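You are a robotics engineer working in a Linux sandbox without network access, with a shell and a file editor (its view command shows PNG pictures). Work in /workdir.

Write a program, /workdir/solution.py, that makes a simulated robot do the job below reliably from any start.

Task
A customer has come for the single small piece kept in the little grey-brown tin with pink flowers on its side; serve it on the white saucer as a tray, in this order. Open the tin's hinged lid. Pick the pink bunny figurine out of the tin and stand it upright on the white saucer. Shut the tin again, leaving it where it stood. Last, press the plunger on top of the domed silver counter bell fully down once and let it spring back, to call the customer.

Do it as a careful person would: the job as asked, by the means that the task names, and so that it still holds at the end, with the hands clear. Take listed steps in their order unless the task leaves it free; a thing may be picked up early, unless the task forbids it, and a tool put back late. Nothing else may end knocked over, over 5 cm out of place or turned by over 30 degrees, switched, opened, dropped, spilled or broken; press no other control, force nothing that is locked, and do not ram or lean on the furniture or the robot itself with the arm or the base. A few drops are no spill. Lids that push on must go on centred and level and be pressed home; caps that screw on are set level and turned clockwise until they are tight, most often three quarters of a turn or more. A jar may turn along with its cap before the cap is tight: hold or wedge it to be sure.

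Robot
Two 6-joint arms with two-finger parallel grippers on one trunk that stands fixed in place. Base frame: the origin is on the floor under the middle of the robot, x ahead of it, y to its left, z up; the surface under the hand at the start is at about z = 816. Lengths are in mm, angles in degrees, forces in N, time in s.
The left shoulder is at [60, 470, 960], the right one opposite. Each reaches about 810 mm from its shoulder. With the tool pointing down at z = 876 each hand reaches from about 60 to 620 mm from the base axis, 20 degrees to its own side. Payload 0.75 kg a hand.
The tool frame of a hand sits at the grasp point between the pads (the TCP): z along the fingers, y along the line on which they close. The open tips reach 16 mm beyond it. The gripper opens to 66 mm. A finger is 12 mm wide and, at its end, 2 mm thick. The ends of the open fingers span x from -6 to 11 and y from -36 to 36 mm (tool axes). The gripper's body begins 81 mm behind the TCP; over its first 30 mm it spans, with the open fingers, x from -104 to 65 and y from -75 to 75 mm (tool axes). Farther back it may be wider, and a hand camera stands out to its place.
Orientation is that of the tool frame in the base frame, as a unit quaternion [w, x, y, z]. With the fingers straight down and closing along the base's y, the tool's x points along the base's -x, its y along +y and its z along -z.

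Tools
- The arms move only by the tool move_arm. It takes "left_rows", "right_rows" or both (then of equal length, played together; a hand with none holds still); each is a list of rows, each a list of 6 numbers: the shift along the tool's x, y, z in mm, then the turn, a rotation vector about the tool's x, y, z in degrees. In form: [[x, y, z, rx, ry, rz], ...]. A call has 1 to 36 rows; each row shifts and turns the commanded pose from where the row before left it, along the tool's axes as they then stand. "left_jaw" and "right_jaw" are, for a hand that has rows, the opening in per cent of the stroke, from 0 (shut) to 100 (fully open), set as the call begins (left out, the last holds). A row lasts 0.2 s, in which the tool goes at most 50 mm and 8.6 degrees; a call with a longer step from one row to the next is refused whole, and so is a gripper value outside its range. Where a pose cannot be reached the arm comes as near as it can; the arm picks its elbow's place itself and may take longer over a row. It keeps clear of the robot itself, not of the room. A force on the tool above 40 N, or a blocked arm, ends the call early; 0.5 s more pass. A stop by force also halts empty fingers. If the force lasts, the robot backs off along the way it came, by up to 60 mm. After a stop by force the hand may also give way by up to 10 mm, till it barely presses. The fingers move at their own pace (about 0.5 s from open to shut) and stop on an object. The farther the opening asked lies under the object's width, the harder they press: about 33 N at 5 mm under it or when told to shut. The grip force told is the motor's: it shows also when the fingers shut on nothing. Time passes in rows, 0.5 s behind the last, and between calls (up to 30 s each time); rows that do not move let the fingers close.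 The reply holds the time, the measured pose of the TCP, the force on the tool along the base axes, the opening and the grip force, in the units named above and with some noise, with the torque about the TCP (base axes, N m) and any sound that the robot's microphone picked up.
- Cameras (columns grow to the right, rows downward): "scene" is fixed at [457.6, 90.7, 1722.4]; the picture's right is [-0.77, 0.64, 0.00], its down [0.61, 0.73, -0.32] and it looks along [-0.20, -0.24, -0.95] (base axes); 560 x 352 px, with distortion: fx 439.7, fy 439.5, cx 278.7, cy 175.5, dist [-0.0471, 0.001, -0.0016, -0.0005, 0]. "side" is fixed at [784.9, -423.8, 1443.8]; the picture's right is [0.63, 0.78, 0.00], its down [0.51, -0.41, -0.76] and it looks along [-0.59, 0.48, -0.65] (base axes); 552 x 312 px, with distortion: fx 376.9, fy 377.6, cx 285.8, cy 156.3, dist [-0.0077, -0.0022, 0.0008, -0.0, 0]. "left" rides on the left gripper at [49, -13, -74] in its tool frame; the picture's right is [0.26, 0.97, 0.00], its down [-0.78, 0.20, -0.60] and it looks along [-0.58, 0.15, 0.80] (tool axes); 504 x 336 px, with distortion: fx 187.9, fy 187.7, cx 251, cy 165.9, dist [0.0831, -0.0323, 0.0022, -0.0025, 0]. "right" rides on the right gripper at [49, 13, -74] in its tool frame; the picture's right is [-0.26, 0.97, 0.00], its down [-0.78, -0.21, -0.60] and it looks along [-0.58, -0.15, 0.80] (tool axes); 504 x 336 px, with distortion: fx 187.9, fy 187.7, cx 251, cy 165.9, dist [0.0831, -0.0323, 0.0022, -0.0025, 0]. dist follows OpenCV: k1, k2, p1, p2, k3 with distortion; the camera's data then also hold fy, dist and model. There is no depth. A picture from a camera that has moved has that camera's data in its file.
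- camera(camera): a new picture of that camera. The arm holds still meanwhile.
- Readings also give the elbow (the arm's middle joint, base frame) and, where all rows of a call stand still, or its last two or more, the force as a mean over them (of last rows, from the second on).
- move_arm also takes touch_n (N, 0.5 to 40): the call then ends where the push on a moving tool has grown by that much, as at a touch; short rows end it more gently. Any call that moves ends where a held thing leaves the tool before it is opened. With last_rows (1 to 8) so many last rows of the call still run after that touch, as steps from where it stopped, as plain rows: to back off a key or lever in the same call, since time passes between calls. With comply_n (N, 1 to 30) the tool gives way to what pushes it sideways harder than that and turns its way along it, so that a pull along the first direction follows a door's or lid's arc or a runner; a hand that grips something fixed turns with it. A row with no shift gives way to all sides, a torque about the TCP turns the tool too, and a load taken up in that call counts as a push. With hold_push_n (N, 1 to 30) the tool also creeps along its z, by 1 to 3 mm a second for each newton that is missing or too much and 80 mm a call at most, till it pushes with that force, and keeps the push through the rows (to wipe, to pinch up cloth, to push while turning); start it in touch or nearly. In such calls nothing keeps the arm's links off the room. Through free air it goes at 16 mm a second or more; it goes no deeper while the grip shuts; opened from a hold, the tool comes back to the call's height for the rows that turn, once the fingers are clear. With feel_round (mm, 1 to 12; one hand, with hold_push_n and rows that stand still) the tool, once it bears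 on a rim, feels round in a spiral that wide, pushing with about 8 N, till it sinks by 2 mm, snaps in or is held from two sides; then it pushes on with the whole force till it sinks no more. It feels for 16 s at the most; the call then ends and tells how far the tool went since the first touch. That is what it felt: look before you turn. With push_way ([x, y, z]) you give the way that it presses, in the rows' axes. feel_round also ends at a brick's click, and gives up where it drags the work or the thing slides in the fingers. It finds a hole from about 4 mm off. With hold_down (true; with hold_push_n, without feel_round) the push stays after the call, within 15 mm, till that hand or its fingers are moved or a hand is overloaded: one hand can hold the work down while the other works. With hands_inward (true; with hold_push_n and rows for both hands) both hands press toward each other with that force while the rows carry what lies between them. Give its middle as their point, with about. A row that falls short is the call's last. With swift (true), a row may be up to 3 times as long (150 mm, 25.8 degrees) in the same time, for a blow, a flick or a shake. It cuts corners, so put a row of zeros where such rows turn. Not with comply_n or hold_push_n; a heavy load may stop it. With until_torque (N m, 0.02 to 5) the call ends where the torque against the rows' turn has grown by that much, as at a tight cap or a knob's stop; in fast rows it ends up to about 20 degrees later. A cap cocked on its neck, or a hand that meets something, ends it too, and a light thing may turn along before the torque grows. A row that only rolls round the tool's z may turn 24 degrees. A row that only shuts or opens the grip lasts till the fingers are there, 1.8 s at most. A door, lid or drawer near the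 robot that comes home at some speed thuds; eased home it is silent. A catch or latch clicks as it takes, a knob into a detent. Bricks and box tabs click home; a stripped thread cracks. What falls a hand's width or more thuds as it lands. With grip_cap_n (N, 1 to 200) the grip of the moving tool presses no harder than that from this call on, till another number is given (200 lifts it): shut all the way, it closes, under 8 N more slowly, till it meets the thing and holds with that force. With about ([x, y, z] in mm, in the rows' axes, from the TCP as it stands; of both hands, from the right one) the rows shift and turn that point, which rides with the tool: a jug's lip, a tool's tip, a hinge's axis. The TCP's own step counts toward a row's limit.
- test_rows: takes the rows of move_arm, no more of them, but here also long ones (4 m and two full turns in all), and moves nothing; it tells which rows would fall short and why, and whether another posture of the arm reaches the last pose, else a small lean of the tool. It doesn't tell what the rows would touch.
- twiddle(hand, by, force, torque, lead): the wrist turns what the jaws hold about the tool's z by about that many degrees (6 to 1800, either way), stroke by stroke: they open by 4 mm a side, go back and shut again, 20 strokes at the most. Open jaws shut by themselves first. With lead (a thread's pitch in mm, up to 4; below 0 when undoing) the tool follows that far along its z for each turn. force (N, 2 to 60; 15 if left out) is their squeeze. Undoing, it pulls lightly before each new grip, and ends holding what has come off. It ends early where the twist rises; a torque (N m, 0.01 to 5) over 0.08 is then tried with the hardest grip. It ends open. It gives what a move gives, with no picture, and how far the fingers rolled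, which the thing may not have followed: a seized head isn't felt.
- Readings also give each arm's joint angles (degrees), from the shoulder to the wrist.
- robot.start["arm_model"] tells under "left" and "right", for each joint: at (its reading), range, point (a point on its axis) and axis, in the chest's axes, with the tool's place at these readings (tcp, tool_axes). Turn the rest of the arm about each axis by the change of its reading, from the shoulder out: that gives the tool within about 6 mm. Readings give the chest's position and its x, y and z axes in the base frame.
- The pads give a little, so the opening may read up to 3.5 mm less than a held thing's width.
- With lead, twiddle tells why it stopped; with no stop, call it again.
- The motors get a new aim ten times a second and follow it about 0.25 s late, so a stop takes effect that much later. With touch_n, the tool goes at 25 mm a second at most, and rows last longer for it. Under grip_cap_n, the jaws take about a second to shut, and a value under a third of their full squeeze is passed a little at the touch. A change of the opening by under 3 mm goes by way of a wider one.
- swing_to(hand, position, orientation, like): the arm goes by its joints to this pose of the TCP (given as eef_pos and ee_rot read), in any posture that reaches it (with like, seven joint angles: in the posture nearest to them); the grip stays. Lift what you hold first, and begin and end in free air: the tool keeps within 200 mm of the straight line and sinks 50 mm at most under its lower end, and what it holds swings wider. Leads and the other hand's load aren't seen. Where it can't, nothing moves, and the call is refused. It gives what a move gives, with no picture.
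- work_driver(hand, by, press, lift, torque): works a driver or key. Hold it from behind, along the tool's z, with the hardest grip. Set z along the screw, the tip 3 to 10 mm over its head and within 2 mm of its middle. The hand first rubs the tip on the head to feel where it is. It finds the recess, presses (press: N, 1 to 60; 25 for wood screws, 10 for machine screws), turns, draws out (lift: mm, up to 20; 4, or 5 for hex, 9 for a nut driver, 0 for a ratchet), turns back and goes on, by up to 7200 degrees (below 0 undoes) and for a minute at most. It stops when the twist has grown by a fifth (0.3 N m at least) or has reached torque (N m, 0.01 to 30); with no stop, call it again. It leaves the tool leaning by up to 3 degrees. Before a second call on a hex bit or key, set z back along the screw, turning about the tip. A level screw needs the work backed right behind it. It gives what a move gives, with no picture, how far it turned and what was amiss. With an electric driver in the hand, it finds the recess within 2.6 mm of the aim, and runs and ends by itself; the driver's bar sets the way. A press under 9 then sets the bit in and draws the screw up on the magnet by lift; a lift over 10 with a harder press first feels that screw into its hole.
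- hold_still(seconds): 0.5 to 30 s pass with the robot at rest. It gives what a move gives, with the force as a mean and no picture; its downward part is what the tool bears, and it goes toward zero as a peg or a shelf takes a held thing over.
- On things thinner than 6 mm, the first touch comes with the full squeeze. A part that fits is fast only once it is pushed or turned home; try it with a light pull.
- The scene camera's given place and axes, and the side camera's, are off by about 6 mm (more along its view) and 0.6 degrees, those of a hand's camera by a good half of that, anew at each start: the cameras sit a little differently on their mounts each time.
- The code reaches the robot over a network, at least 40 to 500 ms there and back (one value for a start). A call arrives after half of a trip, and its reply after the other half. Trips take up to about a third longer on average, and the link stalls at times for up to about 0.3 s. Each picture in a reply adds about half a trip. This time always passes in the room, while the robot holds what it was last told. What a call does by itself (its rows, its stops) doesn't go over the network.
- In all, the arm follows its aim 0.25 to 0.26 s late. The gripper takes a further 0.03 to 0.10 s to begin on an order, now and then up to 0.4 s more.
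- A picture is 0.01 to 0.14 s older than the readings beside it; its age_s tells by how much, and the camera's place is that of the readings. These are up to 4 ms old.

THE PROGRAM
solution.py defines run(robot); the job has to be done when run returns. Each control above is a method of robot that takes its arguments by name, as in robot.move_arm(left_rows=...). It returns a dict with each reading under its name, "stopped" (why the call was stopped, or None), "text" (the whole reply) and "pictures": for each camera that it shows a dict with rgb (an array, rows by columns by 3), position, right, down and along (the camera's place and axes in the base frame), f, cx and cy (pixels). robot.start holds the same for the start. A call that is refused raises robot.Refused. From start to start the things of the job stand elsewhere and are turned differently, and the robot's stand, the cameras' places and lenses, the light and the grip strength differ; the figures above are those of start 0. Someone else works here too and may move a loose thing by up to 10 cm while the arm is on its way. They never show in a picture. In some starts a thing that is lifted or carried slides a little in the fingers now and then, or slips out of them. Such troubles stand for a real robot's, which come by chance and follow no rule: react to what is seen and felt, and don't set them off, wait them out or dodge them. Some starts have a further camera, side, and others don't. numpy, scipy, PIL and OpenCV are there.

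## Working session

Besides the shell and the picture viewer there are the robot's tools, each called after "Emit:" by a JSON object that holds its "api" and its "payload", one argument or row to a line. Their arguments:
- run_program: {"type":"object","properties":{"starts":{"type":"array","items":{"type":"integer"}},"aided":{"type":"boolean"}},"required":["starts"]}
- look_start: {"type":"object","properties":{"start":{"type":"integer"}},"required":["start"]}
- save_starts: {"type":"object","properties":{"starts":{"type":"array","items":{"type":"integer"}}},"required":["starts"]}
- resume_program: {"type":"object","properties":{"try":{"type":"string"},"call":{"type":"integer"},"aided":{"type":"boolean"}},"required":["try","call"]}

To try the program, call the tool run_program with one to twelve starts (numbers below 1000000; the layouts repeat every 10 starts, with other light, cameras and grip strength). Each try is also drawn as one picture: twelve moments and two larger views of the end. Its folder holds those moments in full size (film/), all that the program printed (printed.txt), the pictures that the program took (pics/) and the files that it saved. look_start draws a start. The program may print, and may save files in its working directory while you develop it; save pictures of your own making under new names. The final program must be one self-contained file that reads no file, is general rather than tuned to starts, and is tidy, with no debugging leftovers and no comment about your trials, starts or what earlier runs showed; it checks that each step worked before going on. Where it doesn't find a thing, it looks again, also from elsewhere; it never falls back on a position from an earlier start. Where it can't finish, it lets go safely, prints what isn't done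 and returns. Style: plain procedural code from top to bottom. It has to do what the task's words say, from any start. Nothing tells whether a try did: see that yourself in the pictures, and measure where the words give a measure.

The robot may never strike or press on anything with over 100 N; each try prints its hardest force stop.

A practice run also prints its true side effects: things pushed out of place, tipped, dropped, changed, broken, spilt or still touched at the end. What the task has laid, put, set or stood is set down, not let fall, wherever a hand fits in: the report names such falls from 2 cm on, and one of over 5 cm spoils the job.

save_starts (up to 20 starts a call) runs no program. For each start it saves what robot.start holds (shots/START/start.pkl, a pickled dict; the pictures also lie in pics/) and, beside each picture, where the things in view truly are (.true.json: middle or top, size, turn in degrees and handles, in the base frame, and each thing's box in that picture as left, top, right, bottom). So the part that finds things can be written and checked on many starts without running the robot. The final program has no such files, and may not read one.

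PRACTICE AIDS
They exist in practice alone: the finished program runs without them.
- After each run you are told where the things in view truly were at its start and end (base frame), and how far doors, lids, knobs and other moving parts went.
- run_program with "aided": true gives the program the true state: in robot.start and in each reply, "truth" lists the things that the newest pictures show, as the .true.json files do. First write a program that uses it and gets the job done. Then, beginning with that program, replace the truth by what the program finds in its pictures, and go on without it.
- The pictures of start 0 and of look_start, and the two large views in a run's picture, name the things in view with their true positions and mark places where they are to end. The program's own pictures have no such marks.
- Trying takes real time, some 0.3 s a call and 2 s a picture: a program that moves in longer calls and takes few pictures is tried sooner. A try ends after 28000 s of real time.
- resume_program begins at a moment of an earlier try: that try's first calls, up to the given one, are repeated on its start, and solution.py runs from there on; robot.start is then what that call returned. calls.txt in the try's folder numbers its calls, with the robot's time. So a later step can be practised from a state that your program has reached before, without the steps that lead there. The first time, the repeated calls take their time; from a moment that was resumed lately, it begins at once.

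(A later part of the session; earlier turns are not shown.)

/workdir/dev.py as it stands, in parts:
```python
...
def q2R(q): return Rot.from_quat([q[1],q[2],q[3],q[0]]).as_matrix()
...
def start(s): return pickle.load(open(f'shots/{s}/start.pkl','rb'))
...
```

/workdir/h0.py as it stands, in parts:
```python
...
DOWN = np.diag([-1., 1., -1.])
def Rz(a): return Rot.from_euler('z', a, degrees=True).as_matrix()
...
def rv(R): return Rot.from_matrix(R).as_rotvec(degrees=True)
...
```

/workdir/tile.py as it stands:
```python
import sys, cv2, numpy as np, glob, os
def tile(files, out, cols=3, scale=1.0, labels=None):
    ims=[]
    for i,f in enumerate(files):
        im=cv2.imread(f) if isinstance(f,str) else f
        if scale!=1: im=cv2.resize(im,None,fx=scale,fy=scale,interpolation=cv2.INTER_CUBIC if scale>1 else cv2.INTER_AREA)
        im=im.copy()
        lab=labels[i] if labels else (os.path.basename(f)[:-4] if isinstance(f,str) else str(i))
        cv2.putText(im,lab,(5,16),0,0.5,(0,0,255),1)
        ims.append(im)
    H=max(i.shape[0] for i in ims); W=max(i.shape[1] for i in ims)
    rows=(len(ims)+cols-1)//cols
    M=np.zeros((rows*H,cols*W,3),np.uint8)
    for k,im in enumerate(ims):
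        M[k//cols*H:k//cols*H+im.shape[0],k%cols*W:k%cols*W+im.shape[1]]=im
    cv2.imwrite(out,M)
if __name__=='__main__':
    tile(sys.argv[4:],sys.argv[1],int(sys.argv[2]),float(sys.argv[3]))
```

View /workdir/viz/a.png

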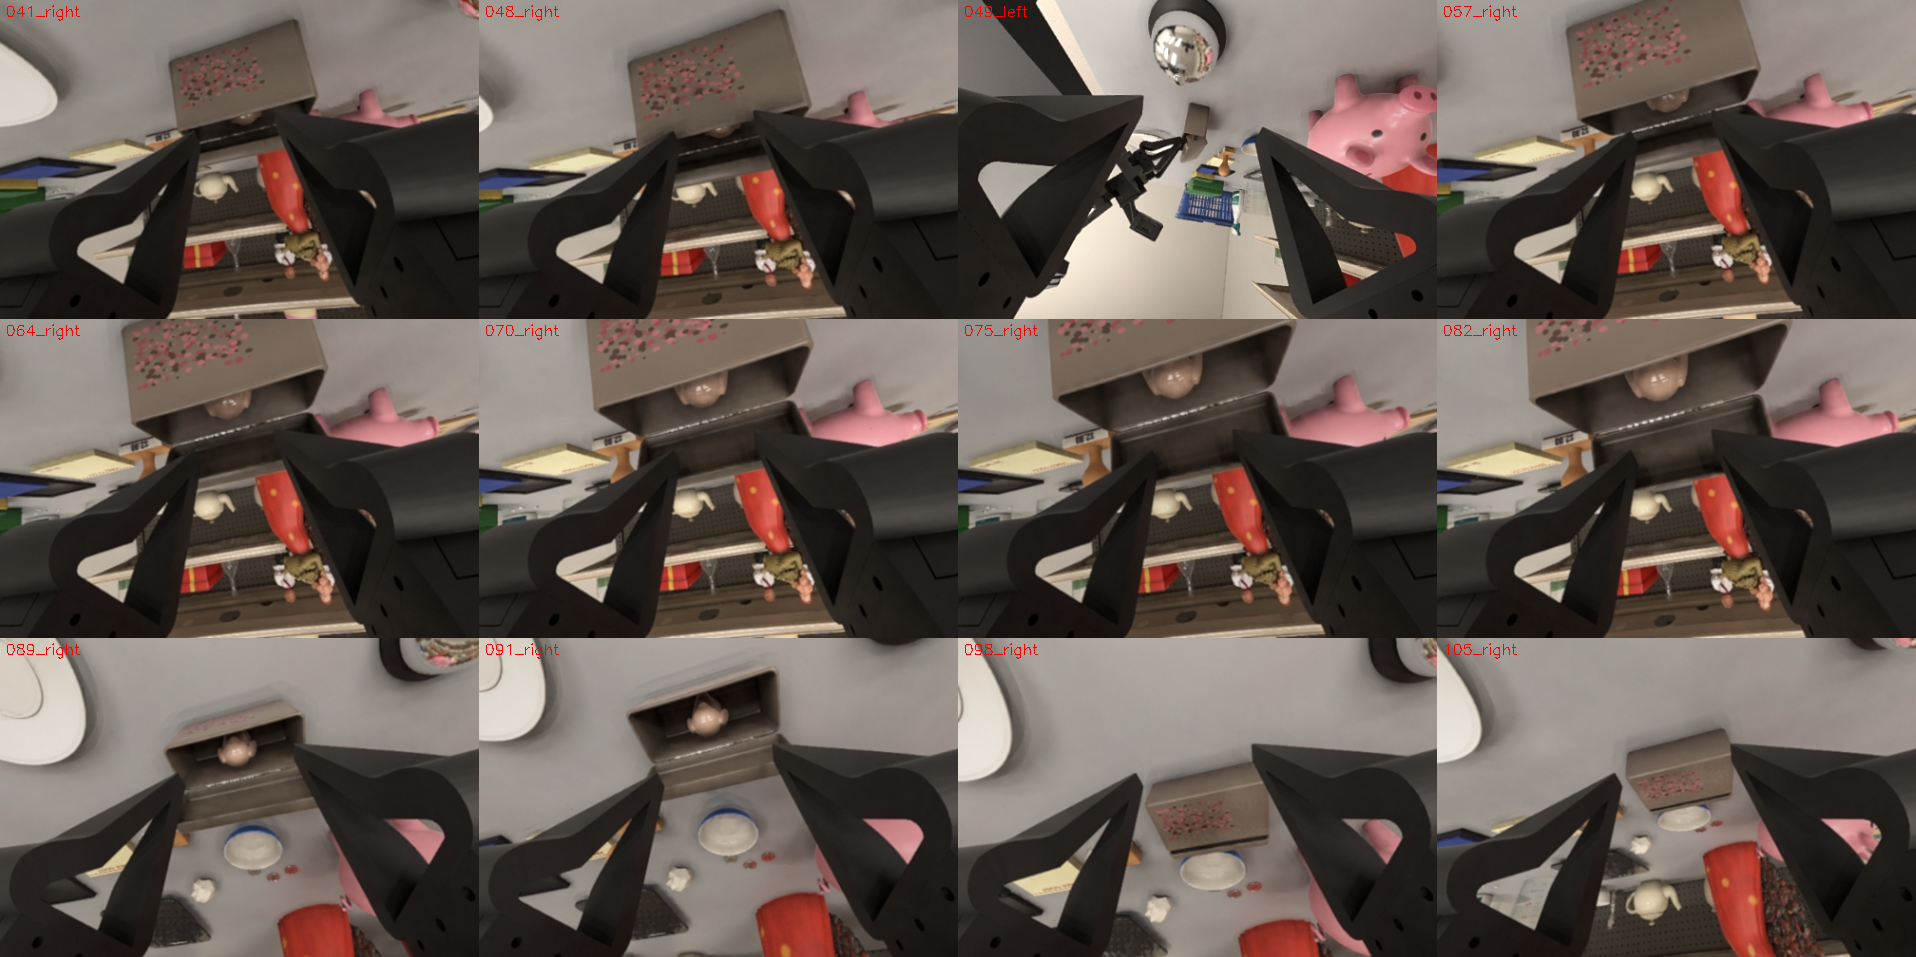

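```bash
cd /workdir; python3 -c "
import cv2
from tile import tile
P='runs/005_start0/pics/'
a=[cv2.imread(P+f'{n}_right.png')[y:y+130,x:x+190] for n,x,y in [('075',140,0),('082',140,0),('089',160,60),('091',140,20)]]
tile(a,'viz/a.png',2,5)
"; cat runs/005_start0/calls.txt | sed -n 55,66p; cut -c1-130 runs/005_start0/printed.txt | sed -n 42,56p
```

```text
55 81.5 s move_arm
56 81.9 s camera
57 84.0 s move_arm
58 85.5 s move_arm
59 87.0 s move_arm
60 87.4 s camera
61 89.2 s move_arm
62 90.7 s move_arm
63 92.2 s move_arm
64 93.7 s move_arm
65 95.2 s move_arm
66 95.5 s camera
PIC right  lid 91.9 tin [[423.0, -51.0, 846.0], -91.0, 0] [{'name': 'pink bunny figurine', 'centre': [423.0, -51.0, 847.0], 'size'
97.1 right at [395.8 -49.3 947.5] err [ 0.9  2.1 -4.4] [ 0.   -0.47  0.  ] F [7.3, 14.1, -4.6] gap 66.0 0.1  
98.8 left at [ 402.   201.1 1036.6] err [  2.    1.1 -13.4] [0.26 1.25 0.2 ] F [-1.1, 1.0, -9.3] gap 66.2 0.0  
101.5 right at [416.9 -49.7 946.3] err [-2.1  0.3 16.3] [ 1.15 -0.57  0.23] F [-17.4, -21.1, -4.8] gap 66.0 0.0  
103.0 right at [417.6 -49.8 929.1] err [-1.4  0.2 -0.9] [-0.    0.34  0.11] F [-12.1, -13.5, -1.4] gap 66.0 0.1  
PIC right  lid 91.9 tin [[423.0, -51.0, 846.0], -91.0, 0] [{'name': 'pink bunny figurine', 'centre': [423.0, -51.0, 847.0], 'size'
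105.0 right at [440.8 -49.9 935.1] err [0.8 0.1 0.1] [ 0.23 -0.23 -0.34] F [-19.9, -22.3, -6.0] gap 66.0 0.0  
PIC right  lid 91.9 tin [[423.0, -51.0, 846.0], -91.0, 0] [{'name': 'pink bunny figurine', 'centre': [423.0, -51.0, 847.0], 'size'
107.3 right at [421.6 -52.3 888.9] err [ 2.6 -2.3 -6.1] [-0.69  0.46  0.11] F [9.9, 11.2, 3.1] gap 66.0 0.1  ['heard: thud']
108.8 right at [418.5 -50.4 886.1] err [-0.5 -0.4 -8.9] [-0.69  0.46  0.23] F [13.3, 14.7, -0.3] gap 66.0 0.0  
110.3 right at [418.3 -49.9 890.7] err [-0.7  0.1 -4.3] [-0.34  0.23 -0.23] F [18.9, 22.2, 0.4] gap 66.0 0.1  
111.8 right at [417.9 -50.2 892.2] err [-1.1 -0.2 -2.8] [-0.34  0.23 -0.23] F [5.1, 6.2, -5.3] gap 66.0 0.0  
113.2 right at [418.4 -49.8 896.3] err [-0.6  0.2  1.3] [-0.11  0.    0.11] F [0.6, 0.2, -7.5] gap 66.0 0.1  
PIC right  lid 11.9 tin [[482.0, -52.0, 837.0], -91.0, 88] [{'name': 'pink bunny figurine', 'centre': [485.0, -58.0, 834.0], 'size
115.7 right at [405.5 -49.8 913.7] err [0.5 0.2 3.7] [ 0.52 -0.04  0.33] F [13.5, 18.1, -0.8] gap 66.0 0.1  
```

View /workdir/viz/a.png

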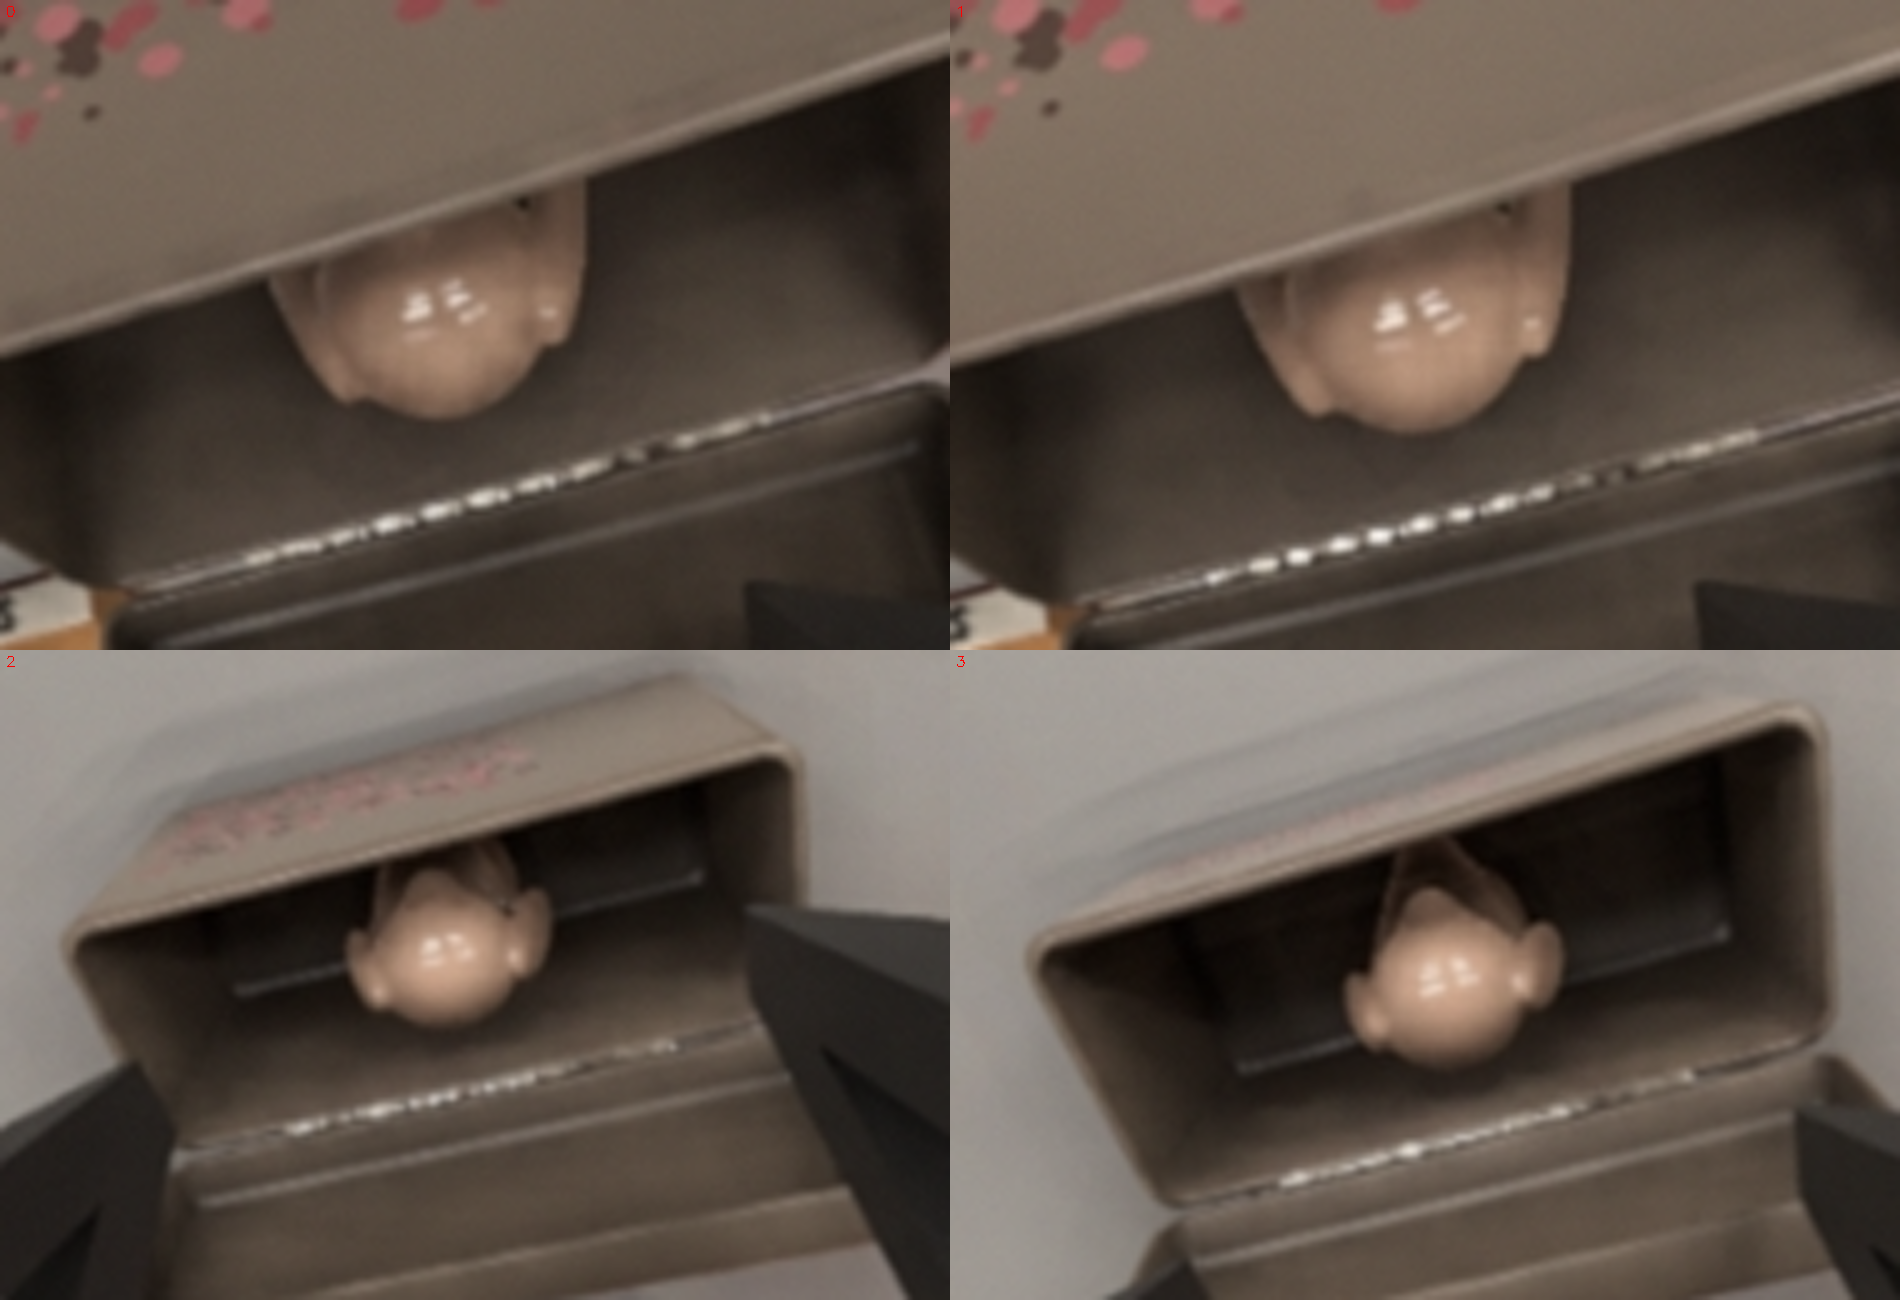

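```bash
cd /workdir; cat > kin_test.py <<'E'
from dev import *
np.set_printoptions(suppress=True, precision=2, linewidth=200)
J=[0,1,3,4,5,6]
class Kin:
    def __init__(s,st,h):
        m=st['arm_model'][h]; C=np.array(st['chest axes']).T; o=np.array(st['chest position'])
        s.at=np.array(m['at'])[J]; s.pt=np.array(m['point'])[J]@C.T+o; s.ax=np.array(m['axis'])[J]@C.T
        s.ax/=np.linalg.norm(s.ax,axis=1)[:,None]
        s.p=C@m['tcp']+o; s.R=Rot.from_matrix(C@np.array(m['tool_axes']).T).as_matrix()
    def fk(s,q):
        R=np.eye(3); t=np.zeros(3); Jm=np.zeros((6,6)); P=[];A=[]
        for i in range(6):
            P.append(R@s.pt[i]+t); A.append(R@s.ax[i])
            Q=Rot.from_rotvec(s.ax[i]*(q[i]-s.at[i]),degrees=True).as_matrix()
            t=t+R@(s.pt[i]-Q@s.pt[i]); R=R@Q
        p=R@s.p+t
        for i in range(6):
            Jm[:3,i]=np.cross(A[i],p-P[i])*np.pi/180; Jm[3:,i]=A[i]
        return p,R@s.R,Jm
    def ik(s,p,R,q):
        q=np.array(q,float)
        for _ in range(30):
            p1,R1,Jm=s.fk(q); e=np.r_[p-p1,Rot.from_matrix(R@R1.T).as_rotvec(degrees=True)]
            d=np.linalg.solve(Jm,e); q+=d*min(1,20/max(np.abs(d).max(),1e-9))
            if np.abs(d).max()<1e-4: break
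        return q
if __name__=='__main__':
    st=start(0)
    for run in ('002','003','005'):
        log=pickle.load(open(f'runs/{run}_start0/log.pkl','rb'))
        for e in log[::3]:
            r=e if isinstance(e,dict) else e[3]
            if 'right_eef_pos' not in r: continue
            k=Kin(st,'right'); q=np.array(r['right_joint angles'])[J]
            p,R,_=k.fk(q)
            print(q, p-r['right_eef_pos'], Rot.from_matrix(R@q2R(r['right_ee_rot']).T).as_rotvec(degrees=True))
E
python3 kin_test.py | head -30
```

```text
[38.8  0.8 81.5  0.1 98.4 38.7] [0.09 0.11 0.13] [ 0.09  0.11 -0.05]
[53.8 35.4 61.1 -0.3 83.1 53.7] [ 0.37 -0.19  0.55] [-0.09 -0.06 -0.03]
[ 44.3  30.2  67.    0.   82.6 -45.6] [ 0.08 -0.01 -0.1 ] [-0.06  0.1   0.01]
[ 42.8  55.8  15.2   7.8 119.7  23.6] [0.23 0.16 0.06] [-0.13  0.02  0.  ]
[38.8  0.8 81.5  0.1 98.4 38.7] [0.09 0.11 0.13] [-0.02  0.11 -0.05]
[ 31.9  18.7  97.1  45.   50.5 -83.7] [-0.29  0.35  0.25] [-0.   -0.03  0.09]
[ 35.8  26.3  94.5  47.8  44.5 -85.1] [-0.15  0.24 -0.01] [-0.11 -0.01 -0.01]
[ 32.1  35.   80.   48.4  65.5 -71.8] [-0.18  0.26 -0.22] [-0.05  0.01 -0.03]
[ 26.9  29.5  75.1  48.9  84.  -60.3] [ 0.14 -0.24  0.27] [-0.05  0.02 -0.03]
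[ 68.2  27.4  91.4 -53.3  55.1  98. ] [-0.08  0.4   0.61] [ 0.06 -0.18  0.  ]
[ 68.1  27.4  92.  -53.2  55.1  97.9] [0.13 0.23 0.62] [ 0.04 -0.13  0.04]
[ 65.5  30.5  90.1 -54.8  51.9  97.8] [-0.1  -0.07 -0.33] [-0.05  0.03 -0.07]
[ 65.5  30.8  90.1 -54.6  52.3  98.1] [ 0.31 -0.14 -0.11] [-0.07  0.   -0.07]
[ 64.6  30.8  88.9 -53.2  53.   95.2] [0.13 0.16 0.03] [-0.03  0.07 -0.07]
[ 64.2  30.1  87.9 -52.9  52.6  94.4] [ 0.15  0.14 -0.39] [ 0.08  0.08 -0.03]
[ 63.7  29.9  87.3 -52.2  52.7  92.9] [-0.26  0.45  0.65] [ 0.1  -0.09  0.07]
[ 63.4  29.9  86.6 -52.8  53.1  93.2] [ 0.37 -0.07 -0.48] [-0.12  0.08 -0.05]
[ 62.5  29.9  86.  -51.9  52.7  91.2] [-0.03 -0.11 -0.29] [ 0.03 -0.09  0.01]
[ 62.4  30.8  85.  -51.9  53.2  90.9] [-0.2  -0.07 -0.37] [-0.11  0.01  0.15]
[ 61.6  31.4  83.6 -51.2  52.6  89.2] [-0.42  0.53 -0.1 ] [-0.03  0.04  0.12]
[ 60.8  31.4  83.5 -51.2  52.7  89.2] [-0.04  0.3   0.79] [-0.02 -0.   -0.13]
[ 60.8  32.1  83.2 -50.8  52.4  88.3] [-0.29  0.11  0.1 ] [-0.03  0.04  0.05]
[ 65.2  26.5  85.7 -49.7  57.7  88.9] [ 0.3  -0.3  -0.24] [-0.05  0.07 -0.11]
[49.5 44.5 46.1  0.4 89.7 49.3] [-0.3   0.37  0.35] [0.03 0.11 0.03]
[49.6 45.5 51.6  0.  83.3 49.8] [-0.46  0.44  0.38] [ 0.03 -0.01 -0.02]
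[ 56.7  32.7  72.5 -18.9  64.5  63.4] [ 0.31  0.18 -0.2 ] [ 0.    0.01 -0.1 ]
[ 48.3  39.9  51.   -0.1  88.3 -41.9] [ 0.1  -0.2   0.41] [ 0.01 -0.04 -0.01]
```

```bash
cd /workdir; cat h0.py > solution.py; cat >> solution.py <<'E'

def lean(theta, az, yaw=0):
    a = np.radians(az)
    return Rot.from_rotvec(np.array([np.sin(a), -np.cos(a), 0])*theta, degrees=True).as_matrix() @ Rz(yaw) @ DOWN

def run(robot):
    st = robot.start
    cmd = {h: (np.array(st[h+'_eef_pos']), q2R(st[h+'_ee_rot'])) for h in ('left', 'right')}
    log = []; last = [st]
    T = {t['name']: t for t in st['truth']}
    def go(h, p, R, jaw=None, step=35):
        p = np.array(p, float)
        p0, R0 = cmd[h]; v = rv(R0.T @ R)
        n = int(max(1, np.ceil(np.linalg.norm(p-p0)/step), np.ceil(np.linalg.norm(v)/7)))
        rows = []; Rc = R0
        for i in range(n):
            rows.append(list(Rc.T @ (p-p0)/n) + list(v/n)); Rc = Rc @ Rot.from_rotvec(v/n, degrees=True).as_matrix()
        a = {h+'_rows': rows + [[0]*6]*2}
        if jaw is not None: a[h+'_jaw'] = jaw
        r = robot.move_arm(**a); last[0] = r
        log.append(('move', h, cmd[h], (p, R), r)); cmd[h] = (p, R)
        extra = [l for l in r['text'].split('\n') if not any(l.startswith(k) for k in ('time', 'left_', 'right_', 'chest', 'left joints', 'right joints'))]
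        if extra: print(h, p, extra)
    def pic(cam, note):
        r = robot.camera(camera=cam)
        for t in r['truth']: T[t['name']] = t
        log.append(('pic', cam, note, r, last[0]))
    go('right', [260, -500, 1060], DOWN); go('left', [260, 480, 1060], DOWN)
    pic('scene', 'park')
    if 'side' in st['pictures']: pic('side', 'park')
    tin = np.array(T['floral tin']['centre']); top = tin + [0, 0, 45]
    bell = np.array(T['counter bell']['centre']); sau = np.array(T['saucer']['centre'])
    for h, s in (('right', 1), ('left', -1)):
        R = lean(30, s*35)
        go(h, top + [-70, -s*10, 90], R); pic(h, 'far')
        go(h, top + [-35, 0, 45], R); pic(h, 'front')
        R = lean(45, s*90, s*90)
        go(h, top + [0, -s*90, 75], R); pic(h, 'endfar')
        go(h, top + [0, -s*45, 40], R); pic(h, 'end')
        go(h, top + [0, -s*90, 90], R)
        if h == 'right':
            R = lean(20, 30)
            go(h, sau + [-20, -10, 150], R); pic(h, 'saucerfar')
            go(h, sau + [-10, -5, 75], R); pic(h, 'saucer')
            for j in (66, 33, 0):
                go(h, sau + [-10, -5, 75], R, jaw=j); go(h, sau + [-10, -5, 75], R); pic(h, 'jaw')
            go(h, sau + [-20, -10, 200], R, jaw=100)
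        else:
            R = lean(10, -30)
            go(h, bell + [-20, 0, 150], R); pic(h, 'bellfar')
            go(h, bell + [-5, 0, 80], R); pic(h, 'bell')
            for j in (66, 33, 0):
                go(h, bell + [-5, 0, 80], R, jaw=j); go(h, bell + [-5, 0, 80], R); pic(h, 'jaw')
            go(h, bell + [-20, 0, 200], R, jaw=100)
        go(h, [260, -s*480, 1060], DOWN)
    pickle.dump((st, log), open('log.pkl', 'wb'))
E
```

```text
(no output)
```

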